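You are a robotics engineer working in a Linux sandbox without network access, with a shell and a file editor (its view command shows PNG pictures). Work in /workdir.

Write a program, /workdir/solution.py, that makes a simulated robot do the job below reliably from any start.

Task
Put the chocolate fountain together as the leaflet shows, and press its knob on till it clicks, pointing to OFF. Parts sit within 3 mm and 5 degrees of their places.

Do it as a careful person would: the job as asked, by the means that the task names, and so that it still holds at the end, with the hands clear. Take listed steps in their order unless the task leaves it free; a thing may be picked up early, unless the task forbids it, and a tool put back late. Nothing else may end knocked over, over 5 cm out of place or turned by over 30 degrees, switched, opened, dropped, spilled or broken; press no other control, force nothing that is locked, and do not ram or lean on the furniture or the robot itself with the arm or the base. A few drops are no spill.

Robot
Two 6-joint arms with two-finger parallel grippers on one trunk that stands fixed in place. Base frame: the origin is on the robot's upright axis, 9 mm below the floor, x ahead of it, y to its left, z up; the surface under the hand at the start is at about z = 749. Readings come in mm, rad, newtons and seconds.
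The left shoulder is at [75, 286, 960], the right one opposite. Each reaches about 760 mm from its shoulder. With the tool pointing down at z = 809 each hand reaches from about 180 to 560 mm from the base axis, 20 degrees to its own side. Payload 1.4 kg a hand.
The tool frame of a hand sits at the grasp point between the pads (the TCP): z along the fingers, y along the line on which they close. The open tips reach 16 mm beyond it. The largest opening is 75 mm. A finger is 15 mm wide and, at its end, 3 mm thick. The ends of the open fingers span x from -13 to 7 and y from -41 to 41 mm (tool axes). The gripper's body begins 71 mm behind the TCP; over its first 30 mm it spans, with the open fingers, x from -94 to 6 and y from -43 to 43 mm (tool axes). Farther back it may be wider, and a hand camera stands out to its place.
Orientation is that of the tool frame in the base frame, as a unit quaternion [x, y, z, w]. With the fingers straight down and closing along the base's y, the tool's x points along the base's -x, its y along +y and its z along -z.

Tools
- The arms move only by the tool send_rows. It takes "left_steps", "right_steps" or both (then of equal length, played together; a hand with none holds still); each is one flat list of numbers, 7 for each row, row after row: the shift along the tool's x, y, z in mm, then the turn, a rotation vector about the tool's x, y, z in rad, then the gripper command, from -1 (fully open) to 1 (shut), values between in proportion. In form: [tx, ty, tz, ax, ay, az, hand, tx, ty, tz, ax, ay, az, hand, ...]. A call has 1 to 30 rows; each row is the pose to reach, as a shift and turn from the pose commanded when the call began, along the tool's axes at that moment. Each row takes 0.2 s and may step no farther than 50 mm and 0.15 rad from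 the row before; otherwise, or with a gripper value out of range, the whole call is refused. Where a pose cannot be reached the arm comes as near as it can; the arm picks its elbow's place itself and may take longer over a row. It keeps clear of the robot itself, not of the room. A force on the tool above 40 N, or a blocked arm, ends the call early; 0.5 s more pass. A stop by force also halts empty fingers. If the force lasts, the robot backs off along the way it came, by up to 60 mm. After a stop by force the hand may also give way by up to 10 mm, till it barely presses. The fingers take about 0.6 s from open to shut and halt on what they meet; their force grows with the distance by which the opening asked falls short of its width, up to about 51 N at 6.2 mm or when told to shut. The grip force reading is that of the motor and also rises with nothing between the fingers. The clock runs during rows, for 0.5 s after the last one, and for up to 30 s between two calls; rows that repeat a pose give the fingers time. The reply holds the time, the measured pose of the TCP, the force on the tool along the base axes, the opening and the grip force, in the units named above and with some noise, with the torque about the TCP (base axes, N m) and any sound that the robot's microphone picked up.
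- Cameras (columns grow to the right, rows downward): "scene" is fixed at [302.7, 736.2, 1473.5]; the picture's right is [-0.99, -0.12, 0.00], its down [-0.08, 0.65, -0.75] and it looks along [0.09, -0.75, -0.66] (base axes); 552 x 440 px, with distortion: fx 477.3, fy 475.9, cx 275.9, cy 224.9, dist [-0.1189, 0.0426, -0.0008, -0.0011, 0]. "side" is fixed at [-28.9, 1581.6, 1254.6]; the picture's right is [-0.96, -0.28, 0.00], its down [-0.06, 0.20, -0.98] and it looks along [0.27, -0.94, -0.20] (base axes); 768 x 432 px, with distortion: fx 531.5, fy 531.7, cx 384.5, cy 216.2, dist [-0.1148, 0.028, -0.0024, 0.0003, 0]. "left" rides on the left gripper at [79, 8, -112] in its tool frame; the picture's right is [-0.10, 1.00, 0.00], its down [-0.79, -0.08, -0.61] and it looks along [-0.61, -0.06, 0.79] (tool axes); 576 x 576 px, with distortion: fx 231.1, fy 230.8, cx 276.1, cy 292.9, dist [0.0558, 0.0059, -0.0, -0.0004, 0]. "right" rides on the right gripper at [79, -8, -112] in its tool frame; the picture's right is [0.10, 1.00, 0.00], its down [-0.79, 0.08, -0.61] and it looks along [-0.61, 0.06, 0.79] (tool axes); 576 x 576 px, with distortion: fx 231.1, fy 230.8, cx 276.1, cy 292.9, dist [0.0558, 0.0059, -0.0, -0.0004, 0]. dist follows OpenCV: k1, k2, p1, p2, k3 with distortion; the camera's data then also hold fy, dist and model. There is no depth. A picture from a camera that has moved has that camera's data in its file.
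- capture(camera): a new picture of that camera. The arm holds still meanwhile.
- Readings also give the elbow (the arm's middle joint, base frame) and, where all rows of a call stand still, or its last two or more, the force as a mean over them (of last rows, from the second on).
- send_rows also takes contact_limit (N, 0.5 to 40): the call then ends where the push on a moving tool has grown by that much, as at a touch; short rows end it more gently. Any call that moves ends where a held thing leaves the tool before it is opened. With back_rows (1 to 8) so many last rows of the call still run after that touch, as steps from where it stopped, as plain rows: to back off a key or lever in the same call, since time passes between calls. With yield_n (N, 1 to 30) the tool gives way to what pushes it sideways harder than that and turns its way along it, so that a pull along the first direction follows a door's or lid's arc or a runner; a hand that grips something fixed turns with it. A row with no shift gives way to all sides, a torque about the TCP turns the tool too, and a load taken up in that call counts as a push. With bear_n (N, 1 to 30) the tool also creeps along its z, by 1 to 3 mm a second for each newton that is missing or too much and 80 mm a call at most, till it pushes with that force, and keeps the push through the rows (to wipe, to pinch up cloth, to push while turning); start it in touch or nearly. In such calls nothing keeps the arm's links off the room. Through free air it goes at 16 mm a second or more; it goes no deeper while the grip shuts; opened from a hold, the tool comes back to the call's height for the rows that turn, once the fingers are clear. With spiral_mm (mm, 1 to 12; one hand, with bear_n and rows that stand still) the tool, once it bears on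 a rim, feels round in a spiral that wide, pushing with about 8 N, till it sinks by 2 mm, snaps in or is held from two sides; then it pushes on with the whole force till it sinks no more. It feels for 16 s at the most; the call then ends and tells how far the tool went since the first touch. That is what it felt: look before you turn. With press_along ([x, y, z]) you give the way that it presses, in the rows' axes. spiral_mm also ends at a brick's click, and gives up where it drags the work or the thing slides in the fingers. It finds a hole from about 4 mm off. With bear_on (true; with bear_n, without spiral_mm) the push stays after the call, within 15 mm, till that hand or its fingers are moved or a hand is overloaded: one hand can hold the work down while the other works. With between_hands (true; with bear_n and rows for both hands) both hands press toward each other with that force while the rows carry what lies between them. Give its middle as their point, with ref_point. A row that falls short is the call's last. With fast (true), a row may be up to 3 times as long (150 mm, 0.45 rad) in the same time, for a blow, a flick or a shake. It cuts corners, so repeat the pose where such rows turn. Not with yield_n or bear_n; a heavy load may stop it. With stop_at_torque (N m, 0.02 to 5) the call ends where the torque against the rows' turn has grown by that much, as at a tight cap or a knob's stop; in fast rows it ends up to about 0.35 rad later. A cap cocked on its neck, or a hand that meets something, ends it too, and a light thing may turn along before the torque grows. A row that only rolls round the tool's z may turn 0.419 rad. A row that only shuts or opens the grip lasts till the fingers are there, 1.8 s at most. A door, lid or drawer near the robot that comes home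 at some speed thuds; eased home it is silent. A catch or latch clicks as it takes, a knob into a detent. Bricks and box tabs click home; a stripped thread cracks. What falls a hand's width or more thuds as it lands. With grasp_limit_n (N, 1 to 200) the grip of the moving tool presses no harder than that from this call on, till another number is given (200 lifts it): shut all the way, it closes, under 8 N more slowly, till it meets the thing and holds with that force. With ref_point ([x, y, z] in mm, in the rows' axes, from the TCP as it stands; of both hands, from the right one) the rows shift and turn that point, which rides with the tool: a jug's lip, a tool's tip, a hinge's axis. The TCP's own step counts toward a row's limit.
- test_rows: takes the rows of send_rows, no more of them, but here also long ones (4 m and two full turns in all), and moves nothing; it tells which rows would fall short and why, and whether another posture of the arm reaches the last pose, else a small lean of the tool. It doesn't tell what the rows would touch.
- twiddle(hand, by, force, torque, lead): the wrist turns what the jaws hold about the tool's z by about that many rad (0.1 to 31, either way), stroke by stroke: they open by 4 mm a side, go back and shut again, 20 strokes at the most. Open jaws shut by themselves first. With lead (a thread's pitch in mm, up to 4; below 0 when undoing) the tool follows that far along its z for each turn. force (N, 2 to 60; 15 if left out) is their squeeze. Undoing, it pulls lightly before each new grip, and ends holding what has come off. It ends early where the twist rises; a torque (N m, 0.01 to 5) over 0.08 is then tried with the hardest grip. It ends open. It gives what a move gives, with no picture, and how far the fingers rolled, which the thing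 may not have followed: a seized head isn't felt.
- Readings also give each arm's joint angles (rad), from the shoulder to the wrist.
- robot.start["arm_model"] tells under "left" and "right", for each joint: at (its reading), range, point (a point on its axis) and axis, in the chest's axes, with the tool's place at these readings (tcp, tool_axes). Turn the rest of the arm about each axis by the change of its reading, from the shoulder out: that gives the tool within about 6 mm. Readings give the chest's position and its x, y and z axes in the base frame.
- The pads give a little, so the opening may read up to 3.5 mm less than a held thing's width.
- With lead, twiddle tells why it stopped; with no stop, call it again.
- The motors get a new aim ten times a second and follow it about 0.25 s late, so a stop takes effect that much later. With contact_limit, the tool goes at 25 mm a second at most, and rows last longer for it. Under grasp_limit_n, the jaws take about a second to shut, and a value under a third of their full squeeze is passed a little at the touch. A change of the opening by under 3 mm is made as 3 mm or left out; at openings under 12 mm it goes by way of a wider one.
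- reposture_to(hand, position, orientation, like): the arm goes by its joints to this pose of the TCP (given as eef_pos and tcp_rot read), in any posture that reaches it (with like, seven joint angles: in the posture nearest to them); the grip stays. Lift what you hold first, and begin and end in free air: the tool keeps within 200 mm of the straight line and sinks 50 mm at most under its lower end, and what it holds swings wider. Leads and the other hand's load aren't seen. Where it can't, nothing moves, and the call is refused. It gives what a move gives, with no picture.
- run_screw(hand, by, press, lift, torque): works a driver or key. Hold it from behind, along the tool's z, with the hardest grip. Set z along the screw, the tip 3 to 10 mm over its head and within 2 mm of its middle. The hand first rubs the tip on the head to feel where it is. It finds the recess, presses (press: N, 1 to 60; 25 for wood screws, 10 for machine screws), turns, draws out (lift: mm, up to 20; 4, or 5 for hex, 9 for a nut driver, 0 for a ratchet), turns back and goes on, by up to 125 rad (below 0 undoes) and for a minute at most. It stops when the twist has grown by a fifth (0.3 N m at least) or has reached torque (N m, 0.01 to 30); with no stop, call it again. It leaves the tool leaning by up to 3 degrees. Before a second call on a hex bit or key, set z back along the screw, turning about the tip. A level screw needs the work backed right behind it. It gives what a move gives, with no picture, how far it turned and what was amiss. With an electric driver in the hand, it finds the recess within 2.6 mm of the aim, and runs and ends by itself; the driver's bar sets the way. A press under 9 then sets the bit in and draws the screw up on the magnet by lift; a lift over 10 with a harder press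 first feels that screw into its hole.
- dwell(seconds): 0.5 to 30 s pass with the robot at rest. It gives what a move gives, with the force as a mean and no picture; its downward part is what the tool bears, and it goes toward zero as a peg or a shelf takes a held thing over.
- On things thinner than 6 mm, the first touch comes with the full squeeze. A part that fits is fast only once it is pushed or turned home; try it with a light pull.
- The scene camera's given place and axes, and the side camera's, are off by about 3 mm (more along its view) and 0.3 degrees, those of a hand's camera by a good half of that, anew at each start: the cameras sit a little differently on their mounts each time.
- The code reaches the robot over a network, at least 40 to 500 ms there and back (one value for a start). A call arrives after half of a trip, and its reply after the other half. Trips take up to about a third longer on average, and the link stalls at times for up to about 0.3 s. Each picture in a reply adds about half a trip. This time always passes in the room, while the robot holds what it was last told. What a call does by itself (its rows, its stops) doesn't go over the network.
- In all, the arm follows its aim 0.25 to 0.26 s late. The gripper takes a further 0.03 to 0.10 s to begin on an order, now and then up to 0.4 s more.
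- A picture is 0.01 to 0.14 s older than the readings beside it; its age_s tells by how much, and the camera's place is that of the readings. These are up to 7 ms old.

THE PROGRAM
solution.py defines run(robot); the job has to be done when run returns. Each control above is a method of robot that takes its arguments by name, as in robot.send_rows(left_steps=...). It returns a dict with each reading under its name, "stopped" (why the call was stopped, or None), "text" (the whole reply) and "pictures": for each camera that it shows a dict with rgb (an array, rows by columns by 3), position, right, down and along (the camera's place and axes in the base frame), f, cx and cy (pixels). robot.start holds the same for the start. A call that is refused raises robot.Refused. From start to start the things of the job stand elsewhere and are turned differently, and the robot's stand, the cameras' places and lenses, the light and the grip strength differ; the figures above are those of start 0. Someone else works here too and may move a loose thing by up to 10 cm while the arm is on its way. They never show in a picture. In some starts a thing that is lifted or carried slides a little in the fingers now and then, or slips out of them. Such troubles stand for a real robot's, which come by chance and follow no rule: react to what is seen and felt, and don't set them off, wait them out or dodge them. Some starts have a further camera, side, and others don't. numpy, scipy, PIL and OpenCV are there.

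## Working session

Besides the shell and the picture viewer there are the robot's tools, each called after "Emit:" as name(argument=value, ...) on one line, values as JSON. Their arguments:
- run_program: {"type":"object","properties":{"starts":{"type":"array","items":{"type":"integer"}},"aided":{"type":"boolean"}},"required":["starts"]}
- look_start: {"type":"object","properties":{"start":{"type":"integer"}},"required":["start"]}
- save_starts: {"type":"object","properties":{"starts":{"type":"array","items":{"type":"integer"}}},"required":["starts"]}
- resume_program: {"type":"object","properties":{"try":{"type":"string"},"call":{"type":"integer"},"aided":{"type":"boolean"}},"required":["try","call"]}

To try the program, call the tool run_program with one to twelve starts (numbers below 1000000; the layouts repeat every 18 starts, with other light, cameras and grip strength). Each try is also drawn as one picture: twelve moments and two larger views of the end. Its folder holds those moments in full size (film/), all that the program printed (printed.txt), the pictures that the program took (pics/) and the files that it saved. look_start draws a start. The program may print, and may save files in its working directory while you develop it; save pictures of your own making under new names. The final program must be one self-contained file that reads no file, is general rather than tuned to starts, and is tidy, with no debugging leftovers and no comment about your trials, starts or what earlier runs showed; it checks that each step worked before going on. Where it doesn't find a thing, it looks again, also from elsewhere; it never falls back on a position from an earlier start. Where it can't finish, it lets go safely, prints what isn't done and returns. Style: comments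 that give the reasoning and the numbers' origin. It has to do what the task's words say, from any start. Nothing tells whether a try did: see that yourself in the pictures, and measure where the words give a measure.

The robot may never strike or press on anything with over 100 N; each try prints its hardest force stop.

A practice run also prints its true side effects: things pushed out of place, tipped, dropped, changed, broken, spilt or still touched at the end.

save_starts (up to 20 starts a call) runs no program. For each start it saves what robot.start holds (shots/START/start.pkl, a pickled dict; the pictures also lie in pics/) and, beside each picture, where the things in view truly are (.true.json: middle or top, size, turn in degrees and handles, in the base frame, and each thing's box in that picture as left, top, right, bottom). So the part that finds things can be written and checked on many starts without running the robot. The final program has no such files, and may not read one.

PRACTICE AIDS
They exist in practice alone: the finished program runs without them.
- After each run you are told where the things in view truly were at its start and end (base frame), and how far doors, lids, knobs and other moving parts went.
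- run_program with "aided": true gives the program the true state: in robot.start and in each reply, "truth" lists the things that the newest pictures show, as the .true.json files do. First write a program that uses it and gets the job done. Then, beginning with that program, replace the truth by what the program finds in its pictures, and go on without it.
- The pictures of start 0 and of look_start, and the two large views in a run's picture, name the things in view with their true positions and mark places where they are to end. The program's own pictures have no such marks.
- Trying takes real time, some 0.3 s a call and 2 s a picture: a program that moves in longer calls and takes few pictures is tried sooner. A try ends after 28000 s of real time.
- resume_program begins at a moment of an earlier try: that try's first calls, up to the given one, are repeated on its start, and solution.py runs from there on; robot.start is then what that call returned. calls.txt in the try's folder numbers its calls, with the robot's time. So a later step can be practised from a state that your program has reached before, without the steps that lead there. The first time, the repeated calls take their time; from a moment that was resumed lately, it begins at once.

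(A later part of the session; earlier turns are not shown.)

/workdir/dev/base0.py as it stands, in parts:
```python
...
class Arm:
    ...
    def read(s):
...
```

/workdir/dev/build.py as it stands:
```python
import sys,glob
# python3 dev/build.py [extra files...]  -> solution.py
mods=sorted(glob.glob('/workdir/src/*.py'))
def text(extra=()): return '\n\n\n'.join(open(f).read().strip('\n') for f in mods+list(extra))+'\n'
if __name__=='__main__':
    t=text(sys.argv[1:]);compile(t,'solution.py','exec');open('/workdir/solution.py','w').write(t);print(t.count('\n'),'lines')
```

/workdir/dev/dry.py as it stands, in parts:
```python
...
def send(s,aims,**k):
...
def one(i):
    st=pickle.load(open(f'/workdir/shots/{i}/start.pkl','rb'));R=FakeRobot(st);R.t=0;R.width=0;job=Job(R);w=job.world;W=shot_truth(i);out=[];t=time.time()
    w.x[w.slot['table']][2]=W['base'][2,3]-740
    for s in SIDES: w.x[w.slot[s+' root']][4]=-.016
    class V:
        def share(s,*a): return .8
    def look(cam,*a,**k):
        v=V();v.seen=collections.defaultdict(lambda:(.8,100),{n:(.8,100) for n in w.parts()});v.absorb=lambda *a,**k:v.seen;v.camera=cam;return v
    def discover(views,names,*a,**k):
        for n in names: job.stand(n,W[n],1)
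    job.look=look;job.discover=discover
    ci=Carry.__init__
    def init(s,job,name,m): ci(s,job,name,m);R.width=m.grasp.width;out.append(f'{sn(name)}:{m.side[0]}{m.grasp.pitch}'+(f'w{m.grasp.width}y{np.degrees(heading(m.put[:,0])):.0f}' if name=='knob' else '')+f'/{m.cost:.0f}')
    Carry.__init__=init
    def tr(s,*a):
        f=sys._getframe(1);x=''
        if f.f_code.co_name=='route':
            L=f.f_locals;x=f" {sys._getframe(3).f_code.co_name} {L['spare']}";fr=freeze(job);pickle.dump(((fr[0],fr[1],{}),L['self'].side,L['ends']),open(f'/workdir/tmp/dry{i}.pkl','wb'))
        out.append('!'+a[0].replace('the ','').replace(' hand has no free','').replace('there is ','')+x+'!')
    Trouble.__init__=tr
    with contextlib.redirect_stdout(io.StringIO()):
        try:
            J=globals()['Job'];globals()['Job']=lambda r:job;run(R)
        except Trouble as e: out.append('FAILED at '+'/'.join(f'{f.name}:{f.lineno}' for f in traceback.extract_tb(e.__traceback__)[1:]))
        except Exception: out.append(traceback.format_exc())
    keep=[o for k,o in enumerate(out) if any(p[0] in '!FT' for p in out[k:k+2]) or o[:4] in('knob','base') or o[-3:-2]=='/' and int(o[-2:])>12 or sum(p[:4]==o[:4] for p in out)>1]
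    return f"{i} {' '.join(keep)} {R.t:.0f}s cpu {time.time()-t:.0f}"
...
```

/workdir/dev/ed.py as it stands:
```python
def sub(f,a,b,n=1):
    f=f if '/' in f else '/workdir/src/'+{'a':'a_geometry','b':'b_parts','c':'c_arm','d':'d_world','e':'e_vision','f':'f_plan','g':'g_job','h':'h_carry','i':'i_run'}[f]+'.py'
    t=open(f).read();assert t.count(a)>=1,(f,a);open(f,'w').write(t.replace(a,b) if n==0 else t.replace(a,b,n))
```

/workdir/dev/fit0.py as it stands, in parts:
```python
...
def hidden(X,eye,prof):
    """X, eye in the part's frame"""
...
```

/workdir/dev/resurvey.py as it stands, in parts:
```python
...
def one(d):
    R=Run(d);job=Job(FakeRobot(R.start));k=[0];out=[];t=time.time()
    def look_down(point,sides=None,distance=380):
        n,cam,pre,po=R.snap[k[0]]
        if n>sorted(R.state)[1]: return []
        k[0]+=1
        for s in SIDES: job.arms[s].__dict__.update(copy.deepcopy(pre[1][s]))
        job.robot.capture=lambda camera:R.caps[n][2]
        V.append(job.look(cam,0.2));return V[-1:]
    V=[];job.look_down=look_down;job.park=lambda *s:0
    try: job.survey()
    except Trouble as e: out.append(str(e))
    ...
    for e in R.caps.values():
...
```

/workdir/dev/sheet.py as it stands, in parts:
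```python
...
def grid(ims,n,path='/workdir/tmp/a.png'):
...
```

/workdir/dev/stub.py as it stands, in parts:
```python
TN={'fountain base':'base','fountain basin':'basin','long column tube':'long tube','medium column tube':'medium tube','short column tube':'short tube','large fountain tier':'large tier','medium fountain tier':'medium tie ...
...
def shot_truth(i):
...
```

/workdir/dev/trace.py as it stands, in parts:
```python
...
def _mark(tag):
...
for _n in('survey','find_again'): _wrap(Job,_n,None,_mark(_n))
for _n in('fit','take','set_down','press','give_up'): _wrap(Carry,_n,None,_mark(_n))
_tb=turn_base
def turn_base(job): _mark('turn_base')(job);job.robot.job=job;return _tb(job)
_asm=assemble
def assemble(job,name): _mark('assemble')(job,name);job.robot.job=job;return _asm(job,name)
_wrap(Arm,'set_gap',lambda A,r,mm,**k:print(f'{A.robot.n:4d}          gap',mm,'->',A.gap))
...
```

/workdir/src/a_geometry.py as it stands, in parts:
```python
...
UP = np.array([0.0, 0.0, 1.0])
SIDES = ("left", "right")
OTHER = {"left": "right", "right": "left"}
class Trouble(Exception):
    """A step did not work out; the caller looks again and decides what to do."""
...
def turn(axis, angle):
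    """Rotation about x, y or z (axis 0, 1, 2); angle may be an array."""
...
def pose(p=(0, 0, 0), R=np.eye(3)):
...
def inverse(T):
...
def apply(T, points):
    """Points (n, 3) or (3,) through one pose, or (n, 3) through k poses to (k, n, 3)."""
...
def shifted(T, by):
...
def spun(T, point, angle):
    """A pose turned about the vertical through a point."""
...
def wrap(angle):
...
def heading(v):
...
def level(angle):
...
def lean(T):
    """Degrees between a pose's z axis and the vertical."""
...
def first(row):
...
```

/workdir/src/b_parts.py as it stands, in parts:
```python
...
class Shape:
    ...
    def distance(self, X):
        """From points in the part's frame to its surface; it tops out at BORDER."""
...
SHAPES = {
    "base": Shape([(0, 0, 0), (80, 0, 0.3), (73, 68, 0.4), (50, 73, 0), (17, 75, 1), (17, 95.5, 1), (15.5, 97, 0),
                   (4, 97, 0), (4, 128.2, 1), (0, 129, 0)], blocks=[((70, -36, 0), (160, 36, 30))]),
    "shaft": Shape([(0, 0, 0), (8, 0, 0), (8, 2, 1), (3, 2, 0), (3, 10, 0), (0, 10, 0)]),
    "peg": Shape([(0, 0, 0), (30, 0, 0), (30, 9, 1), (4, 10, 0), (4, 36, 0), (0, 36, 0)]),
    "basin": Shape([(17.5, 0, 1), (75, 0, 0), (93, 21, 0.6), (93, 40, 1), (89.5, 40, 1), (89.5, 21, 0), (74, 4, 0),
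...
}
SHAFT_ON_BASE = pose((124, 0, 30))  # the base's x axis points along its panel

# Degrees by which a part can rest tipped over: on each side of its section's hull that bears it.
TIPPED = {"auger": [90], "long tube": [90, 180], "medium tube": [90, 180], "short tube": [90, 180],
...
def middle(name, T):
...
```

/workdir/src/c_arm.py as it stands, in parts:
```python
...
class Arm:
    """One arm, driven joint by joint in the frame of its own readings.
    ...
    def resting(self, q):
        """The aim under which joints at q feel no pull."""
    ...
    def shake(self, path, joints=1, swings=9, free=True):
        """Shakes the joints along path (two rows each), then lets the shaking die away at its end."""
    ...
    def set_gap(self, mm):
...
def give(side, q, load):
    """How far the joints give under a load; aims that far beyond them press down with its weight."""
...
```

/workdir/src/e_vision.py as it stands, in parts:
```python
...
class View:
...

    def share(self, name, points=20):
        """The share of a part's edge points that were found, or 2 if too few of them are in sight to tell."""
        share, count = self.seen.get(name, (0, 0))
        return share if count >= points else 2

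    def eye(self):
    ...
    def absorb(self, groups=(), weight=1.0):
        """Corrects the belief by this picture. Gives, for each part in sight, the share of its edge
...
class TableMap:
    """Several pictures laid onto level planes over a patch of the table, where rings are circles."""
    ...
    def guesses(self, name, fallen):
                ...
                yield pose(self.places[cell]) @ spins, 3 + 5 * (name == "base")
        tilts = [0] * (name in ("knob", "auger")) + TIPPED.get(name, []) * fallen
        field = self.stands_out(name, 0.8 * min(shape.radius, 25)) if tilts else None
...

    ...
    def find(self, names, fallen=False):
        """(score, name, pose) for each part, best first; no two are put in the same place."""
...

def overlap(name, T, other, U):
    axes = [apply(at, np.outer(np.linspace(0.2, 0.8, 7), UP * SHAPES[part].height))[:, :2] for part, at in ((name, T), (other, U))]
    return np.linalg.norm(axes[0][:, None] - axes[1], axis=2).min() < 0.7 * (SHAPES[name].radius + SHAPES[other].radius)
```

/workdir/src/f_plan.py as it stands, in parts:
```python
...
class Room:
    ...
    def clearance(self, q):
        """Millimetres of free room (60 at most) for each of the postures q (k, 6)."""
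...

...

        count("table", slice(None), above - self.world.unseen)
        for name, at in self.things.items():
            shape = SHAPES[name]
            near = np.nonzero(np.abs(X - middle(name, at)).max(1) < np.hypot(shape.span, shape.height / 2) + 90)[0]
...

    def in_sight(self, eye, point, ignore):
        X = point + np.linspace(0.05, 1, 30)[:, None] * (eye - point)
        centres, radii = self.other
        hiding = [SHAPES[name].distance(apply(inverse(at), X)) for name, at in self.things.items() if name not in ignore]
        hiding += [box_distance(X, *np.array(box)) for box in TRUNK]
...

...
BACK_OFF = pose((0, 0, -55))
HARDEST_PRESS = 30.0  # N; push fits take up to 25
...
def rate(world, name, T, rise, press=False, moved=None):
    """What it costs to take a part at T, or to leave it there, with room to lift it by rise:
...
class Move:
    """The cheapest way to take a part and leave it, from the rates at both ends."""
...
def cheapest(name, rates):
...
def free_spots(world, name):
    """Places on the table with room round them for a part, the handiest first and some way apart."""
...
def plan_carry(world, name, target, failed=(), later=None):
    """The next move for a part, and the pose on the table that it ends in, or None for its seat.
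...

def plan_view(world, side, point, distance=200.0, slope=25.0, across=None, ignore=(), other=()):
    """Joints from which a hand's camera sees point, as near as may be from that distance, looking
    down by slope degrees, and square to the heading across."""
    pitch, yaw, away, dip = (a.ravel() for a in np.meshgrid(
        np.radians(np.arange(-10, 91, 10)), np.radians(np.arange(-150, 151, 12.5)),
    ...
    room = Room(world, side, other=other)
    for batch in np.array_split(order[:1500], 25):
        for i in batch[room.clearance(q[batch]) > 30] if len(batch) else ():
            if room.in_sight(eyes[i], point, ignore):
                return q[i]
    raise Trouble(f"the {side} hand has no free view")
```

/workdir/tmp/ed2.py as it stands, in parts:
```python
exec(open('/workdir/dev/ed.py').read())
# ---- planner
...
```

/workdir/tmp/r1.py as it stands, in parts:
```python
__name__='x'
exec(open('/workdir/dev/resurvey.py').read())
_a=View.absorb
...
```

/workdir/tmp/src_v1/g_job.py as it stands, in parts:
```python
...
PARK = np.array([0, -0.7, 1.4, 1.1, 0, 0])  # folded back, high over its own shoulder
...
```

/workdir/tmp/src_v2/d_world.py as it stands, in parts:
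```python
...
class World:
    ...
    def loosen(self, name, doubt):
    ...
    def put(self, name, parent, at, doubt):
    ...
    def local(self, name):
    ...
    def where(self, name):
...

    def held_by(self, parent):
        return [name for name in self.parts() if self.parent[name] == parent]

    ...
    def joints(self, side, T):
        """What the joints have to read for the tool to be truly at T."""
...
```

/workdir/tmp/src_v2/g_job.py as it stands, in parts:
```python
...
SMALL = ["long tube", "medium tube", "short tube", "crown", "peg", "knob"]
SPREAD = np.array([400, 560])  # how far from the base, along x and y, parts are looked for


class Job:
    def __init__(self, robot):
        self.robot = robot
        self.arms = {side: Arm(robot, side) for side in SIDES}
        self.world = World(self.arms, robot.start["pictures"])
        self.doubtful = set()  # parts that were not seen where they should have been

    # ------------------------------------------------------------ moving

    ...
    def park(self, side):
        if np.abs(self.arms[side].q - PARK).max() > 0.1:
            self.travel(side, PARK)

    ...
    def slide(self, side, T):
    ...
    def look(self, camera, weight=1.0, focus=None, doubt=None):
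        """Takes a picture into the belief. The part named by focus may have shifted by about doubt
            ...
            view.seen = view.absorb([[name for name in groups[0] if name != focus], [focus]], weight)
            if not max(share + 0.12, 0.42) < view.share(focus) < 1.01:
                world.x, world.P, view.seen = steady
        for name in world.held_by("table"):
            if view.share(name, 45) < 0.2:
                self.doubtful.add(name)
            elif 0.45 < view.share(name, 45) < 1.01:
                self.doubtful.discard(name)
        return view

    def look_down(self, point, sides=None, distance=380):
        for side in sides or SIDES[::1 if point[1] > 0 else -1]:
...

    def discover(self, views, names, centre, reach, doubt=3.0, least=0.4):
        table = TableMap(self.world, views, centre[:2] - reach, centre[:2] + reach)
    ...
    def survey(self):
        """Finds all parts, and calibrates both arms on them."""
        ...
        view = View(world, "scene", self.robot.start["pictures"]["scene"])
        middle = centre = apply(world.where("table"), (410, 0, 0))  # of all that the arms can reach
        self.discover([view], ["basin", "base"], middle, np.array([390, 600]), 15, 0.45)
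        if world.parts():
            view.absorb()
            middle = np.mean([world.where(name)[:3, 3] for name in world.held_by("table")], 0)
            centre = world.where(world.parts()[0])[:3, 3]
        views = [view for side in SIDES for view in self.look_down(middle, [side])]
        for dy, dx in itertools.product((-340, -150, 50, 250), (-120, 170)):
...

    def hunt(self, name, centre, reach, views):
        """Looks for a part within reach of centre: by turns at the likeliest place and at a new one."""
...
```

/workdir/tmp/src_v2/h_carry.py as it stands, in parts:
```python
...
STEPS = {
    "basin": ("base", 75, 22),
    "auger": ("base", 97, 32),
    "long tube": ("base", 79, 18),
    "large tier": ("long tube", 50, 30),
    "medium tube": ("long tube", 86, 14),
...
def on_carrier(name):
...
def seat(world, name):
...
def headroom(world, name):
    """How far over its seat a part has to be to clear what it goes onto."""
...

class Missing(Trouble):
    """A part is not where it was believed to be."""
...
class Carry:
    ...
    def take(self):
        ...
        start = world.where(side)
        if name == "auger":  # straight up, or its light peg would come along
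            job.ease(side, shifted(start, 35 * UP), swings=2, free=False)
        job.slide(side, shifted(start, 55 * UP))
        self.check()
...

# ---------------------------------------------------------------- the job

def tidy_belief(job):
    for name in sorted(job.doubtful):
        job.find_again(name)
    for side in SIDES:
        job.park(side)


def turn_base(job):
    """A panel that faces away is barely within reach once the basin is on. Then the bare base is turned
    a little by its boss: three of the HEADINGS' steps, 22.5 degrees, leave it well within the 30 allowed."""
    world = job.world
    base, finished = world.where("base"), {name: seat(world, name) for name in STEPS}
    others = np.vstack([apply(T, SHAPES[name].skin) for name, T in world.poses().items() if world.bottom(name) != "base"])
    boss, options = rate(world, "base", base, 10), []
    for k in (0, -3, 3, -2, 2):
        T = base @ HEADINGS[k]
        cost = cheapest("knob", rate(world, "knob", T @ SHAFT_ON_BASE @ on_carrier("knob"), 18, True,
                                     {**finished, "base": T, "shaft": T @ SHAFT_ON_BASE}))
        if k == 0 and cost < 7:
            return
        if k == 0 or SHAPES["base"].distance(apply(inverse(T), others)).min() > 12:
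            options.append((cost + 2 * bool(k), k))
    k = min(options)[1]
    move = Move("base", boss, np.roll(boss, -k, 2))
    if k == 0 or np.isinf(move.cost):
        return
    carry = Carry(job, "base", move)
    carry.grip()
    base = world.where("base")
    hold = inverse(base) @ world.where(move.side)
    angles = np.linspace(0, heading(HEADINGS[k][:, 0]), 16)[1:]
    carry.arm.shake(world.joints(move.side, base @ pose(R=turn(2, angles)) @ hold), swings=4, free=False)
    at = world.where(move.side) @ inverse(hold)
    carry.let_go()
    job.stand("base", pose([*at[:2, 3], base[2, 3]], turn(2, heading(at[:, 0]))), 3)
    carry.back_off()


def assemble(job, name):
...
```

```bash
cd /workdir && cat > tmp/ed3.py <<'E'
exec(open('/workdir/dev/ed.py').read())
sub('g','''SPREAD = np.array([400, 560])  # how far from the base, along x and y, parts are looked for
''','''SPREAD = np.array([400, 560])  # how far from the base, along x and y, parts are looked for

# The mm and rad by which a part is searched for in a picture, if it may have been ...
SHOVED = np.array([14, 14, 0, 0, 0, 0.25])  # moved on the table
SLID = np.array([4, 0.3, 4, 0.01, 0.09, 0.01])  # sliding and swinging between the pads
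PERCHED = np.array([1, 1, 8, 0.05, 0.05, 0.1])  # left short of its seat

# Shares of a part's edge points: true matches give 0.45 to 0.95, clutter up to about 0.3.
SEEN, UNSEEN = 0.45, 0.3
''')
sub('g','''        self.doubtful = set()  # parts that were not seen where they should have been
''','''        self.doubtful = set()  # parts that were not seen where they should have been
        self.astray = set()  # parts that have surely left their believed poses
''')
sub('g','''            if not max(share + 0.12, 0.42) < view.share(focus) < 1.01:
''','''            if not view.share(focus) > max(share + 0.12, SEEN):
''')
sub('g','''        for name in world.held_by("table"):
            if view.share(name, 45) < 0.2:
                self.doubtful.add(name)
            elif 0.45 < view.share(name, 45) < 1.01:
                self.doubtful.discard(name)
''','''        for name in world.held_by("table"):
            if view.share(*world.stack(name), points=45) < 0.2:
                self.doubtful.add(name)
            elif view.share(*world.stack(name), points=45) > SEEN:
                self.doubtful.discard(name)
''')
sub('e','''    def share(self, name, points=20):
        """The share of a part's edge points that were found, or 2 if too few of them are in sight to tell."""
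        share, count = self.seen.get(name, (0, 0))
        return share if count >= points else 2
''','''    def share(self, *names, points=20):
        """The share of these parts' edge points that were found; nan if too few are in sight to tell."""
        shares, counts = np.transpose([self.seen.get(name, (0, 0)) for name in names])
        return shares @ counts / counts.sum() if counts.sum() >= points else np.nan
''')
sub('d','''    def held_by(self, parent):''','''    def stack(self, bottom):
        return [name for name in SHAPES if self.bottom(name) == bottom]

    def held_by(self, parent):''')
t=open('/workdir/src/g_job.py').read()
a=t.index("    def look_down(");b=t.index("    def discover(")
t=t[:a]+'''    def look_at(self, point, sides=None, distance=380, slope=60, across=None, **how):
        """One picture of a point by a free hand, the nearer one first, in a list; an empty list if neither can."""
        for side in sides or SIDES[::1 if point[1] > 0 else -1]:
            try:
                if not self.world.held_by(side):
                    self.park(OTHER[side])
                    self.travel(side, plan_view(self.world, side, point, distance, slope, across))
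                    return [self.look(side, 0.2, **how)]
            except Trouble:
                continue
        return []

    def stand(self, name, T, doubt):
        """Enters a part that stands or lies on the table at T."""
        world, askew = self.world, 1 if lean(T) < 1 else 5
        world.put(name, "table", inverse(world.where("table")) @ T, [doubt, doubt, 0.2 * askew, 0.002 * askew, 0.002 * askew, 0.05])
        self.doubtful.discard(name)
        self.astray.discard(name)
        if name == "base" and "shaft" not in world.parent:
            world.put("shaft", name, SHAFT_ON_BASE, [0.7, 0.3, 0.5, 0, 0, 0])
        if name == "peg" and "auger" not in world.parent:
            world.put("auger", name, AUGER_ON_PEG, [0.3, 0.3, 0.3, 0.006, 0.006, 0])

'''+t[b:]
a=t.index("    def hunt(")
t=t[:a]+'''    def hunt(self, name, centre, reach, views, fallen=False):
        """Looks for a part within reach of centre: by turns at the likeliest place and at a new one."""
        world, visited, fresh = self.world, [], []
        ring = [centre + 0.5 * np.r_[reach, 0] * level(k * 2.4) for k in range(5)]  # 2.4 rad apart spreads them evenly
        while ring:
            table = TableMap(world, views + fresh, centre[:2] - reach, centre[:2] + reach)
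            score, _, T = next(table.find([name], fallen), (0, name, None))
            close_looks = sum(np.linalg.norm(point - middle(name, T)) < 70 for point in visited) if score > 0.2 else 2
            if score > 0.38 and close_looks:
                self.stand(name, T, 3.0)
                for view in fresh:
                    view.absorb([[name]], 0.5)
                return
            visited.append(ring.pop() if close_looks else middle(name, T))
            fresh += self.look_at(visited[-1], distance=280, across=(-1) ** len(visited))  # from left and right by turns
        raise Trouble(f"the {name} is nowhere to be seen")

    def find_again(self, name):
        """Looks for a part where it was, then near there, then all over. Meanwhile the arms keep above its height."""
        world = self.world
        was = middle(name, world.where(name))
        world.unseen = SHAPES["auger" if name == "peg" else name].height + 10
        try:
            if name not in self.astray:
                for view in self.look_at(was, distance=320, focus=name, doubt=SHOVED * (1 + (len(world.stack(name)) > 2))):
                    if view.share(name, *world.stack(name)) > 0.55:
                        self.doubtful.discard(name)
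                        return
            parent = world.parent.pop(name)
            views = [self.look("scene", 0.2)] + self.look_at(was, distance=320)
            for reach in (np.array([220, 220]), SPREAD):
                try:
                    return self.hunt(name, was, reach, views, True)
                except Trouble as trouble:
                    failure = trouble
            world.parent[name] = parent
            raise failure
        finally:
            world.unseen = 0.0

    def tidy(self):
        """Parks the free hands and finds what has gone missing."""
        for name in [name for name in SHAPES if name in self.doubtful | self.astray] + [None]:
            for side in SIDES:
                self.park(side)
            if name and not (name == "peg" and self.world.parent["auger"] != "peg"):
                self.find_again(name)


'''
t=t.replace("middle = centre = apply","focus = centre = apply").replace('["basin", "base"], middle,','["basin", "base"], focus,').replace("            middle = np.mean","            focus = np.mean").replace("self.look_down(middle, [side])","self.look_at(focus, [side])").replace("self.look_down(","self.look_at(")
open('/workdir/src/g_job.py','w').write(t)
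sub('g','''        if np.abs(self.arms[side].q - PARK).max() > 0.1:''','''        if np.abs(self.arms[side].q - PARK).max() > 0.1 and not self.world.held_by(side):''')
sub('b','''SHAFT_ON_BASE = pose((124, 0, 30))  # the base's x axis points along its panel
''','''SHAFT_ON_BASE = pose((124, 0, 30))  # the base's x axis points along its panel
AUGER_ON_PEG = pose((0, 0, 10))
''')
sub('e','''        tilts = [0] * (name in''','''        if name == "auger":
            yield [self.world.where("peg") @ AUGER_ON_PEG], 1
        tilts = [0] * (name in''')
sub('e','''def overlap(name, T, other, U):
''','''def overlap(name, T, other, U):
    if {name, other} == {"auger", "peg"}:
        return False
''')
# views: what hides the point counts, unless the point lies in that very stack
sub('f','''def plan_view(world, side, point, distance=200.0, slope=25.0, across=None, ignore=(), other=()):
    """Joints from which a hand's camera sees point, as near as may be from that distance, looking
    down by slope degrees, and square to the heading across."""
''','''def plan_view(world, side, point, distance, slope, across=None, other=()):
    """Joints from which a hand's camera sees point, as near as may be from that distance, looking
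    down by slope degrees, and square to the heading across."""
''')
sub('f','''    for batch in np.array_split(order[:1500], 25):
        for i in batch[room.clearance(q[batch]) > 30] if len(batch) else ():
            if room.in_sight(eyes[i], point, ignore):
                return q[i]
    raise Trouble(f"the {side} hand has no free view")
''','''    hidden = []
    for batch in np.array_split(order[:1500], 25):
        for i in batch[room.clearance(q[batch]) > 30] if len(batch) else ():
            if room.in_sight(eyes[i], point):
                return q[i]
            hidden.append(q[i])
    if not hidden:
        raise Trouble(f"the {side} hand has no free view")
    return hidden[0]  # it still shows what lies round the point
''')
sub('f','''    def in_sight(self, eye, point, ignore):
''','''    def in_sight(self, eye, point):
        """Whether nothing hides a point, but for the parts on whose axis it lies."""
''')
sub('f','''for name, at in self.things.items() if name not in ignore]''','''for name, at in self.things.items()
                  if np.linalg.norm((middle(name, at) - point)[:2]) > 25]''')

# ---- carrying
t=open('/workdir/src/h_carry.py').read()
a=t.index("class Missing(")
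t=t[:a]+'''def astride(world, name):
    """Whether a part is on or right over its seat."""
    return np.linalg.norm((world.where(name) - seat(world, name))[:2, 3]) < 20


def seated(world, name):
    """Whether a part is believed to be well within the 3 mm and 5 degrees that the task allows."""
    off = inverse(seat(world, name)) @ world.where(name)
    askew = max(lean(off), abs(np.degrees(heading(off[:, 0]))) * (name == "knob"))
    return world.parent[name] == STEPS[name][0] and np.linalg.norm(off[:3, 3]) < 2.7 and askew < 4.5


def seat_rates(world, name):
    return rate(world, name, seat(world, name), headroom(world, name) + 10, name == "knob")


class Missing(Trouble):
    """A part is not where it was believed to be."""

    def __init__(self, job, name):
        super().__init__(f"the {name} is not where it was")
        bottom = job.world.bottom(name)
        job.doubtful |= {bottom} if bottom == "base" else {bottom, name}


class Carry:
    """One part's way in one hand."""

    def __init__(self, job, name, move):
        self.job, self.world, self.arm = job, job.world, job.arms[move.side]
        self.name, self.side, self.move, self.grasp = name, move.side, move, move.grasp
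        self.cameras = [move.side]
        self.origin = None

    # ------------------------------------------------------------ taking

    def confirm(self):
        if self.job.look(self.side, focus=self.world.bottom(self.name), doubt=SHOVED).share(self.name) < UNSEEN:
            raise Missing(self.job, self.name)

    def gripping(self):
        return self.world.where(self.name) @ self.move.take @ self.grasp.hold

    def grip(self):
        job, world, arm, name, side = self.job, self.world, self.arm, self.name, self.side
        arm.set_gap(self.grasp.gap)
        planned = self.gripping() @ BACK_OFF
        job.travel(side, world.joints(side, planned))
        world.loosen(world.bottom(name), [1, 1, 0, 0, 0, 0.03])
        self.confirm()
        if np.linalg.norm((self.gripping() @ BACK_OFF - planned)[:3, 3]) > 15:
            raise Missing(job, name)
        job.slide(side, self.gripping() @ pose((0, 0, -18)))
        self.confirm()
        for _ in range(4):
            if np.linalg.norm(job.ease(side, self.gripping())) < (1.0 if name == "knob" else 1.8):
                break
        arm.set_gap(0)
        if abs(arm.gap - self.grasp.width) > min(4, 0.7 * self.grasp.width):
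            raise Missing(job, name)

    def take(self):
        job, world, arm, name, side = self.job, self.world, self.arm, self.name, self.side
        self.grip()
        # What sits on a pin or a tube has to come off it straight.
        straight = headroom(world, name) + 10 if astride(world, name) else 35 * (name == "auger")
        # The pads centre the part between them; along them it stays where it stood.
        self.origin = world.where(name) @ self.move.take @ inverse(self.move.put)
        held = inverse(self.move.put @ self.grasp.hold)
        held[[0, 2], 3] = (inverse(world.where(side)) @ self.origin)[[0, 2], 3]
        world.put(name, side, held, [1.5, 1, 1.5, 0.03, 0.03, 0.03])
        arm.load = SHAPES[name].kg, middle(name, held)
        start = world.where(side)
        if straight:
            job.ease(side, shifted(start, straight * UP), swings=2, free=False)
        job.slide(side, shifted(start, max(55, straight) * UP))
        self.check()

    # ------------------------------------------------------------ holding

    def holding(self):
        return self.world.parent.get(self.name) == self.side and self.arm.gap > max(self.grasp.width - 8, 1.2)

    def check(self):
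        """Finds anew how the part sits in the fingers."""
        if not self.holding():
            raise Trouble(f"the {self.name} has slipped out of the fingers")
        self.world.loosen(self.name, [1, 0.2, 1, 0.003, 0.015, 0.003])
        for doubt in (SLID, 3 * SLID):
            views = [self.job.look(camera, focus=self.name, doubt=doubt) for camera in self.cameras]
            if not views[0].share(self.name) < UNSEEN:
                return views
        raise Trouble(f"the {self.name} has shifted too far in the fingers")

    def tool_for(self, T):
        return T @ inverse(self.world.local(self.name))

    def travel(self, T):
        self.job.travel(self.side, self.world.joints(self.side, T))

    def ease(self, T, **how):
        return self.job.ease(self.side, self.tool_for(T), self.world.local(self.name)[:3, 3], **how)

    # ------------------------------------------------------------ fitting

    def watch(self, point, passes):
        """Brings the other hand to where it sees point from the side: one camera cannot tell depth."""
        world, other = self.world, OTHER[self.side]
        sweep = [world.joints(self.side, self.tool_for(T)) for T in passes]
        try:
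            self.job.travel(other, plan_view(world, other, point, 180, 20, heading(world.where(self.side)[:3, 2]), sweep))
            self.cameras = [self.side, other]
        except Trouble:
            pass

    def threaded(self):
        return self.name != "knob" and self.world.parent["auger"] == "base"

    def over_seat(self, height):
        world = self.world
        T = shifted(seat(world, self.name), height * UP)
        if self.threaded():  # the auger leans a little on its pin: meet its tip, then draw it upright
            tip = apply(world.where("auger"), UP * SHAPES["auger"].height)
            upright = max(headroom(world, self.name) - 62, STEPS[self.name][2] + 5)
            T[:2, 3] += (tip - T[:3, 3])[:2] * np.interp(height, [upright, max(headroom(world, self.name) - 32, upright + 1)], [0, 1])
        return T

    def height(self):
        return (self.world.where(self.name) - seat(self.world, self.name))[2, 3]

    def line_up(self, height, within, free=False):
        if np.fmax.reduce([view.share(*self.world.stack("base")) for view in self.check()]) < UNSEEN:
            raise Missing(self.job, "base")
        for _ in range(4):
            if np.linalg.norm((self.world.where(self.name) - self.over_seat(height))[:3, 3] * [1, 1, 0.3]) < within:
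                break
            self.ease(self.over_seat(height), free=free)

    def rub(self):
        """Bears lightly on what holds the part up, and feels for the way in along a spiral of three turns."""
        out = np.r_[np.sqrt(np.linspace(0, 1, 30)), 0]
        path = shifted(self.over_seat(self.height() - 4), 3.2 * out[:, None] * turn(2, 6 * np.pi * out)[..., 0])
        self.arm.shake(self.world.joints(self.side, self.tool_for(path)), swings=2, free=False)

    def lower(self, height):
        """Whether the part goes down to that height. The soft arm lets a part that catches stay behind,
        with a push of a few newtons."""
        last_stretch = self.name == "knob" and height < 0  # it rests 2 mm high on its shaft, and 8 on top of it
        if self.ease(self.over_seat(height), swings=5, free=False)[2] > (6 if last_stretch else 8.5):
            self.rub()
            if self.ease(self.over_seat(height), swings=5, free=False)[2] > (9.5 if last_stretch else 8.5):
                return False
        return self.press() if last_stretch else True

    def press(self):
        """Pushes straight down, harder and harder, and tells whether the click was heard."""
        arm = self.arm
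        q, clicks = arm.q.copy(), arm.clicks
        try:
            for newtons in np.arange(4, HARDEST_PRESS + 1, 2):
                arm.push = give(self.side, q, (newtons / 9.81, apply(self.world.local(self.name), 5 * UP)))
                arm.shake([q], swings=2, free=False)
                if arm.clicks > clicks:
                    break
        finally:
            arm.push = np.zeros(6)
            arm.send(np.linspace(arm.aim, arm.resting(q), 8))
        return arm.clicks > clicks

    def fit(self):
        world, name = self.world, self.name
        top, gate = headroom(world, name) + 8, STEPS[name][2] + 5
        if name == "knob":  # from right above it would hide its shaft
            self.travel(self.tool_for(self.over_seat(6)) @ BACK_OFF)
            self.watch(self.over_seat(12)[:3, 3], [self.over_seat(0)])
            self.check()
            self.ease(self.over_seat(top))
        else:
            self.travel(self.tool_for(self.over_seat(top + 10)))
            self.ease(self.over_seat(top))
            self.watch(self.over_seat(top + 10)[:3, 3], [self.over_seat(0), self.over_seat(top / 2)])
        self.line_up(top, 1.5, True)
        marks = list(np.linspace(top, gate, int((top - gate) / 28) + 2)[1:]) + [gate - 20] * (gate > 20) + [-3]
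        misses = 0
        while marks:
            if not self.lower(marks[0]):
                misses += 1
                if misses > 3:
                    raise Trouble(f"the {name} does not go on")
                self.ease(self.over_seat(self.height() + 6), free=False)
                self.line_up(self.height(), 0.7)
            elif marks.pop(0) == gate:
                if top - gate > 70:
                    self.watch(self.over_seat(gate)[:3, 3], [self.over_seat(h) for h in (0, top / 2, top)])
                self.line_up(gate, 0.7 if name in ("auger", "knob") else 1.0, not self.threaded())
        self.arm.load = Arm.EMPTY
        if name != "knob":
            self.ease(self.over_seat(-3), swings=4, free=False)
            self.check()
            if self.height() > 4:
                raise Trouble(f"the {name} is not down on its seat")
        self.leave_on_seat()

    # ------------------------------------------------------------ letting go

    def let_go(self):
        self.arm.load = Arm.EMPTY
        self.arm.send([self.arm.resting(self.arm.q)])
        self.arm.set_gap(self.grasp.gap)

    def back_off(self):
        self.job.slide(self.side, self.world.where(self.side) @ BACK_OFF)
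        return [self.job.look(camera) for camera in self.cameras]

    def leave_on_seat(self):
        """Lets go, and makes sure that the part is then seen on its seat, if need be from elsewhere."""
        job, world, name = self.job, self.world, self.name
        self.let_go()
        world.put(name, STEPS[name][0], on_carrier(name), [0.4, 0.4, 0.5, 0.01, 0.01, 0.03])
        views = self.back_off()
        for side in (OTHER[self.side], self.side):
            if any(view.share(name) > SEEN for view in views):
                return
            views += job.look_at(middle(name, world.where(name)), [side], 220, 30, focus=name, doubt=PERCHED)
        if np.fmax.reduce([view.share(name) for view in views]) < UNSEEN + 0.1:
            self.lose()

    def lose(self):
        self.job.stand(self.name, pose([*self.world.where(self.name)[:2, 3], self.world.where("table")[2, 3]]), 1)
        self.job.astray.add(self.name)

    def set_down(self, T):
        self.travel(self.tool_for(shifted(T, 30 * UP)))
        self.job.look(self.side, focus=self.name, doubt=SLID)
        self.ease(shifted(T, 4 * UP))
        self.arm.load = Arm.EMPTY
        self.ease(shifted(T, -2 * UP), swings=4, free=False)
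        missed_by = (self.world.where(self.name) - T)[:3, 3] * [1, 1, 0]
        self.let_go()
        self.job.stand(self.name, shifted(T, missed_by), 2)
        self.back_off()

    def give_up(self, keep=False):
        """Ends with the hand clear of the work, and empty unless it is to keep the part."""
        job, world, name = self.job, self.world, self.name
        if self.holding():
            if astride(world, name):
                self.ease(self.over_seat(headroom(world, name) + 15), swings=2, free=False)
            job.park(OTHER[self.side])
            self.cameras = [self.side]
            if keep:
                self.travel(self.tool_for(shifted(self.origin, 55 * UP)))
            else:
                self.set_down(self.origin)
        elif world.parent[name] == self.side and astride(world, name):
            self.leave_on_seat()
        else:
            self.let_go()
            if world.parent[name] == self.side:
                self.lose()
            if np.linalg.norm((self.gripping() - world.where(self.side))[:3, 3]) < 30:
                job.slide(self.side, world.where(self.side) @ pose((0, 0, -40)))

    def drag(self, T):
        """Slides the base to T. The pads alone slip on its polished boss, so the hand takes its payload's
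        worth off the weight."""
        world, arm, side = self.world, self.arm, self.side
        self.grip()
        start = world.where(side)
        hold = inverse(world.where("base")) @ start
        for kg, at in ((0.5, start), (1.0, start), (1.35, start), (1.35, T @ hold), (0.7, None)):
            arm.load = kg, apply(inverse(hold), 85 * UP)
            self.job.ease(side, world.where(side) if at is None else at, swings=9 if at is not start else 2, free=False)
        at = world.where(side) @ inverse(hold)
        self.let_go()
        self.job.stand("base", pose([*at[:2, 3], T[2, 3]], turn(2, heading(at[:, 0]))), 3)
        self.job.astray.add("base")
        self.job.slide(side, world.where(side) @ BACK_OFF)


'''
open('/workdir/src/h_carry.py','w').write(t)
open('/workdir/src/i_run.py','w').write('''# ---------------------------------------------------------------- the job

def better_base(world, first_heading):
    """A pose of the base in which the knob's seat is easier to get at, or None if it is good as it is.

    The turn from the first heading stays at 23 degrees, well within the 30 allowed. It is made about a
    point 100 mm along the panel, so that a sideways pull does most of it; the middle moves some 20 mm.
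    """
    base = world.where("base")
    others = np.vstack([apply(T, SHAPES[name].skin) for name, T in world.poses().items() if world.bottom(name) != "base"])
    finished = {**{name: seat(world, name) for name in STEPS}, "base": base, "shaft": world.where("shaft")}

    def cost(T):
        moved = {name: T @ inverse(base) @ at for name, at in finished.items()}
        return cheapest("knob", rate(world, "knob", moved["knob"], 18, True, moved))

    options = [(cost(base) - 3, None)]
    for degrees in (-23, 23, -16, 16) if options[0][0] > 4 else ():
        angle = wrap(first_heading + np.radians(degrees) - heading(base[:, 0]))
        # The soft arm may leave the boss behind, so there has to be room for a turn about the boss, too.
        poses = [spun(base, apply(base, (x, 0, 0)), angle) for x in (100, 60, 20)]
        if 0.08 < abs(angle) < 0.5 and min(SHAPES["base"].distance(apply(inverse(T), others)).min() for T in poses) > 6:
            options.append((cost(poses[1]), poses[0]))
    return min(options, key=first)[1]


def turn_base(job):
    """A panel that faces away is out of reach once the basin is on, so the bare base is turned a little."""
    world = job.world
    first_heading = heading(world.where("base")[:, 0])
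    for _ in range(3):
        job.tidy()
        T = better_base(world, first_heading)
        move = T is not None and Move("base", rate(world, "base", world.where("base"), 10), rate(world, "base", T, 10))
        if not move or np.isinf(move.cost):
            return
        carry = Carry(job, "base", move)
        try:
            carry.drag(T)
        except Trouble:
            carry.give_up()
            job.astray.add("base")


def bring(job, name, later=None):
    """Takes a part to its seat, or with later (see plan_carry) only to a handier place on the table."""
    world, failed, carry, spot = job.world, [], None, None
    for attempt in range(8):
        job.tidy()
        if seated(world, name):
            return
        if not (carry and carry.holding()):
            move, spot = plan_carry(world, name, seat_rates(world, name), failed, later)
            carry = Carry(job, name, move)
        try:
            if not carry.holding():
                carry.take()
            if spot is None:
                carry.fit()
            else:
                carry.set_down(spot)
                if later:
                    return
        except Trouble as trouble:
            if attempt or not isinstance(trouble, Missing):
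                failed.append(carry.move)
            try:
                carry.give_up(keep=isinstance(trouble, Missing))
            except Trouble:
                carry.give_up()
    if not seated(world, name):
        raise Trouble(f"the {name} could not be fitted")


def make_room(job):
    """Parts that the growing fountain would hem in are moved out of its way first."""
    world, order = job.world, list(STEPS)
    for k, name in list(enumerate(order))[2:]:
        job.tidy()
        later = {part: seat(world, part) for part in order[:k]}
        then = cheapest(name, rate(world, name, world.where(name), 55, moved=later))
        if then > 9 and then > cheapest(name, rate(world, name, world.where(name), 55)) + 4:
            try:
                bring(job, name, later)
            except Trouble:
                continue  # it may still be got at in its turn


def run(robot):
    job = Job(robot)
    job.survey()
    turn_base(job)
    make_room(job)
    for name in STEPS:
        bring(job, name)
''')
E
python3 tmp/ed3.py
python3 - <<'E'
exec(open('/workdir/dev/ed.py').read())
sub('/workdir/dev/trace.py','''_asm=assemble
def assemble(job,name): _mark('assemble')(job,name);job.robot.job=job;return _asm(job,name)''','''_asm=bring
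def bring(job,name,later=None): _mark('assemble')(job,name);job.robot.job=job;return _asm(job,name,later)''')
sub('/workdir/dev/trace.py',"for _n in('fit','take','set_down','press','give_up')","for _n in('fit','take','set_down','press','give_up','rub','drag','lose')")
sub('/workdir/dev/resurvey.py','def look_down(point,sides=None,distance=380):','def look_down(*a,**kw):')
sub('/workdir/dev/resurvey.py','job.look_down=look_down','job.look_at=look_down')
sub('/workdir/dev/dry.py','def share(s,*a): return .8','def share(s,*a,**k): return .8')
sub('/workdir/dev/dry.py','    job.look=look;','    job.find_again=lambda n:(job.astray.discard(n),job.doubtful.discard(n))\n    job.look=look;')
E
time timeout 570 python3 dev/dry.py 4 5 9 10 12 13 16 2
```

```text
4 knob:r0w12y0/3 knob:l-25w32y-150/6 843s cpu 32
5 base:r25/1 knob:r-30w32y105/13 837s cpu 30
9 base:l25/1 knob:l0w12y0/2 knob:l-25w32y-112/12 888s cpu 33
10 shtu:r25/2 shtu:r50/2 knob:r-5w12y0/6 knob:r-15w32y120/8 886s cpu 40
12 knob:r20w12y180/5 knob:r-15w32y135/6 843s cpu 32
13 base:r25/1 knob:l50w32y23/9 knob:r-25w32y112/10 904s cpu 35
16 base:r25/1 knob:r10w12y0/4 knob:r-25w32y112/11 878s cpu 34
2 knob:l30w32y-90/3 knob:l-25w32y-120/9 841s cpu 36
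real	2m23.442s
user	4m21.928s
sys	0m4.927s
```

```bash
cd /workdir && time timeout 570 python3 dev/dry.py 0 1 3 6 7 8 11 14 15 17 25 29 36 43 50 56 65 79 82
```

```text
0 lotu:l10/3 lotu:l70/3 knob:r0w12y0/2 knob:r-25w32y112/8 884s cpu 42
1 knob:r-10w12y0/3 knob:r-25w32y135/6 860s cpu 32
3 knob:r0w12y180/2 knob:l-15w32y-128/7 829s cpu 34
6 knob:l50w32y23/8 806s cpu 23
7 knob:l-5w12y0/3 knob:l-15w32y-135/7 834s cpu 28
8 knob:l-25w32y-142/5 796s cpu 27
11 knob:r0w12y0/2 knob:r-25w32y142/5 836s cpu 29
14 knob:r-25w32y112/12 !left view! 787s cpu 29
15 knob:r0w12y0/3 knob:r-25w32y112/8 861s cpu 29
17 knob:l0w12y180/3 knob:l-25w32y-142/5 846s cpu 32
25 basin:r35/1 !no grasp takes auger to its place! FAILED at run:95/bring:53/plan_carry:286 167s cpu 12
29 knob:r5w12y0/2 knob:r-25w32y158/6 837s cpu 31
36 knob:r-15w32y135/8 793s cpu 28
43 knob:l-15w12y0/4 knob:l-15w32y-135/6 843s cpu 46
50 knob:r-15w32y98/5 knob:r-15w32y135/6 835s cpu 34
56 knob:l30w32y-90/4 knob:l-30w32y-105/15 832s cpu 31
65 knob:r45w12y0/3 794s cpu 24
79 knob:r-25w32y128/8 787s cpu 27
82 shtu:r50/3 lati:l60/13 shtu:l50/2 knob:l30w12y180/4 knob:r-25w32y142/5 886s cpu 36
real	4m52.194s
user	9m16.663s
sys	0m8.703s
```

```bash
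cd /workdir && time timeout 575 python3 dev/resurvey.py '021_start3*' '021_start2[0-3]' | cut -c1-150
```

```text
021_start30 off [-4.5 -0.1  1.1] scale 2.2 turn -1.7 resid 0.6 yaw -0.3 1.1 shares 80 84 82 78 85 82 86 86 76 75 69s
021_start31 off [-4.1 -9.4 -3. ] scale 0.3 turn -4.1 resid 0.7 yaw 0.1 3.5 shares 74 83 79 84 78 78 82 80 72 74 69smultiprocessing.pool.RemoteTraceback: 
"""
Traceback (most recent call last):
  File "/workdir/dev/resurvey.py", line 13, in one
    try: job.survey()
         ~~~~~~~~~~^^
  File "/workdir/src/g_job.py", line 120, in survey
    views = [view for side in SIDES for view in self.look_at(focus, [side])]
                                                ~~~~~~~~~~~~^^^^^^^^^^^^^^^
  File "/workdir/dev/resurvey.py", line 7, in look_down
    if n>sorted(R.state)[1]: return []
         ~~~~~~~~~~~~~~~^^^
IndexError: list index out of range
"""

The above exception was the direct cause of the following exception:

Traceback (most recent call last):
  File "/workdir/dev/resurvey.py", line 28, in <module>
    for r in p.imap(one,D): print(r)
             ~~~~~~^^^^^^^
IndexError: list index out of range

real	1m10.913s
user	2m17.140s
sys	0m1.964s
```

```bash
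cd /workdir && sed -i 's/sorted(R.state)\[1\]/(sorted(R.state)+[25])[1]/g' dev/resurvey.py && cat > tmp/l43.py <<'E'
exec(open('/workdir/dev/lib.py').read())
W=shot_truth(43);print({n:T[:3,3].round().tolist() for n,T in W.items()})
ims=[cv2.resize(cv2.imread(f),None,fx=1.3,fy=1.3) for f in sorted(glob.glob('/workdir/shots/43/pics/*scene.png'))+sorted(glob.glob('/workdir/shots/25/pics/*scene.png'))]
grid(ims,2)
E
python3 tmp/l43.py; timeout 500 python3 dev/resurvey.py '021_start3[24]' '021_start2[0-3]' | cut -c1-150
```

```text
{'base': [389.0, 93.0, 743.0], 'shaft': [308.0, -0.0, 773.0], 'basin': [131.0, 279.0, 743.0], 'long tube': [361.0, 250.0, 743.0], 'large tier': [444.0, -206.0, 743.0], 'medium tube': [497.0, 237.0, 743.0], 'medium tier': [571.0, -67.0, 743.0], 'short tube': [563.0, 111.0, 743.0], 'small tier': [292.0, 321.0, 743.0], 'crown': [418.0, 329.0, 743.0], 'auger': [690.0, 7.0, 753.0], 'knob': [283.0, 187.0, 743.0], 'peg': [690.0, 7.0, 743.0]}
021_start32 off [-2.7  0.2 -1.6] scale 1.3 turn -4.7 resid 0.6 yaw -0.0 -0.4 shares 83 84 81 84 88 82 85 82 87 85 72s
021_start34 off [ 0.8 -0.9 -1.5] scale 1.2 turn -3.2 resid 0.9 yaw -0.4 -0.1 shares 84 72 71 74 78 69 80 79 87 84 70s
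021_start20 off [ 1.36767144  3.00720789 -1.90460839] scale 0.9 turn 2.7 resid 0.8 yaw 0.1 -4.3 shares 82 87 78 81 80 80 78 77 83 79 71s
021_start21 off [ 2.16274484  7.91293084 -0.51439694] scale -1.2 turn 3.1 resid 1.2 yaw 0.4 6.1 shares 76 71 73 71 61 71 76 65 75 57 57 74s
021_start22 off [-3.4214249  -2.76437349  1.51844711] scale 1.0 turn -5.0 resid 0.7 yaw -0.4 1.3 shares 79 92 85 85 88 83 90 88 86 77 72s
021_start23 off [-3.37114656 -0.40068248  2.80751661] scale 1.2 turn -2.5 resid 0.6 yaw -0.3 -0.9 shares 75 85 82 84 85 83 85 84 74 71 76s
```

View /workdir/tmp/a.png

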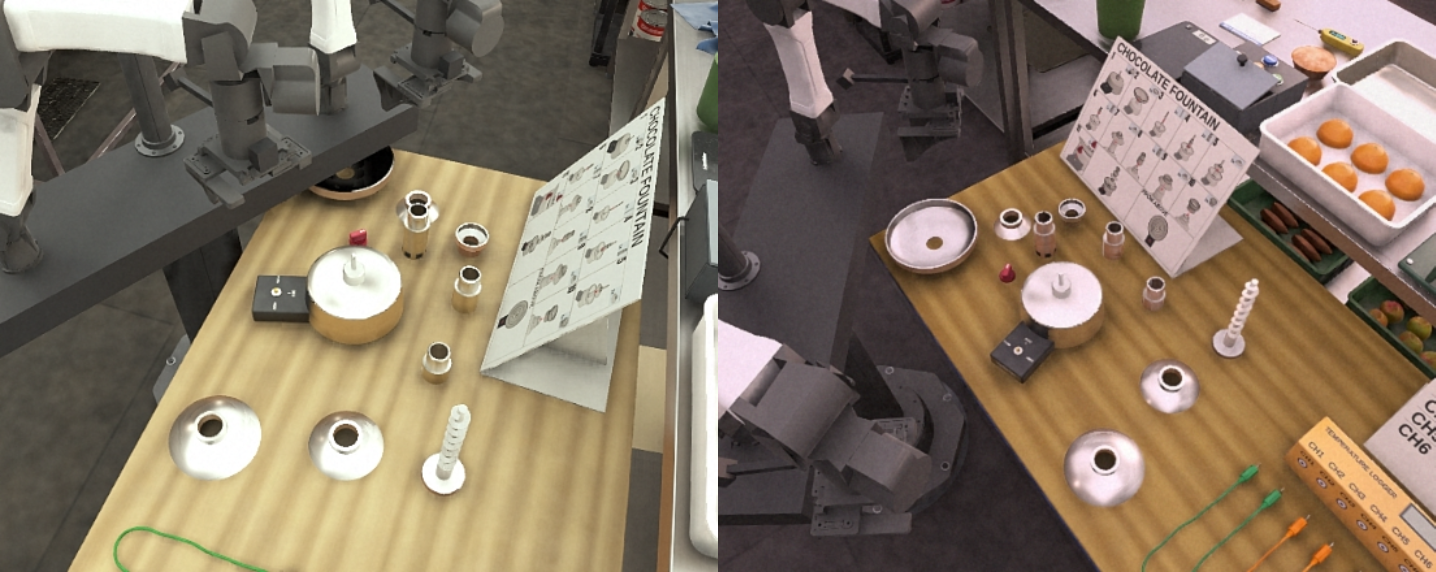

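```bash
cd /workdir && cat > tmp/e23.py <<'E'
def main(robot):
    job=Job(robot);job.survey();world=job.world;robot.job=job
    turn_base(job);job.tidy()
    def tell(name):
        T=world.where(name);job.look('scene',0.01)
        print('RESULT',name,apply(T,(40*(name=='base'),0,SHAPES[name].height/2)),'tilt %.0f'%lean(T),'axis %.0f'%np.degrees(heading(T[:,2])),'x %.0f'%np.degrees(heading(T[:,0])),[(t['centre'],t['yaw'],t['tilt']) for t in robot.truth if TN.get(t['name'])==name])
    tell('base')
    for name,h in (('crown',150),('short tube',120),('medium tube',100),('long tube',90),('knob',90),('auger',60)):
        try:
            place=next(free_spots(world,name));T=shifted(place,h*UP)
            move=Move(name,rate(world,name,world.where(name),55),rate(world,name,T,20));c=Carry(job,name,move);c.take()
            c.travel(c.tool_for(T)@pose(R=turn(1,-0.3)));c.let_go();c.arm.send([c.arm.aim]*10);c.lose();job.tidy()
        except Trouble:
            if world.parent.get(name) in SIDES: c.give_up()
            job.astray.clear();job.doubtful.clear();job.tidy()
        tell(name)
E
python3 dev/build.py dev/hooks.py dev/stub.py dev/trace.py tmp/e23.py
```

```text
2046 lines
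```

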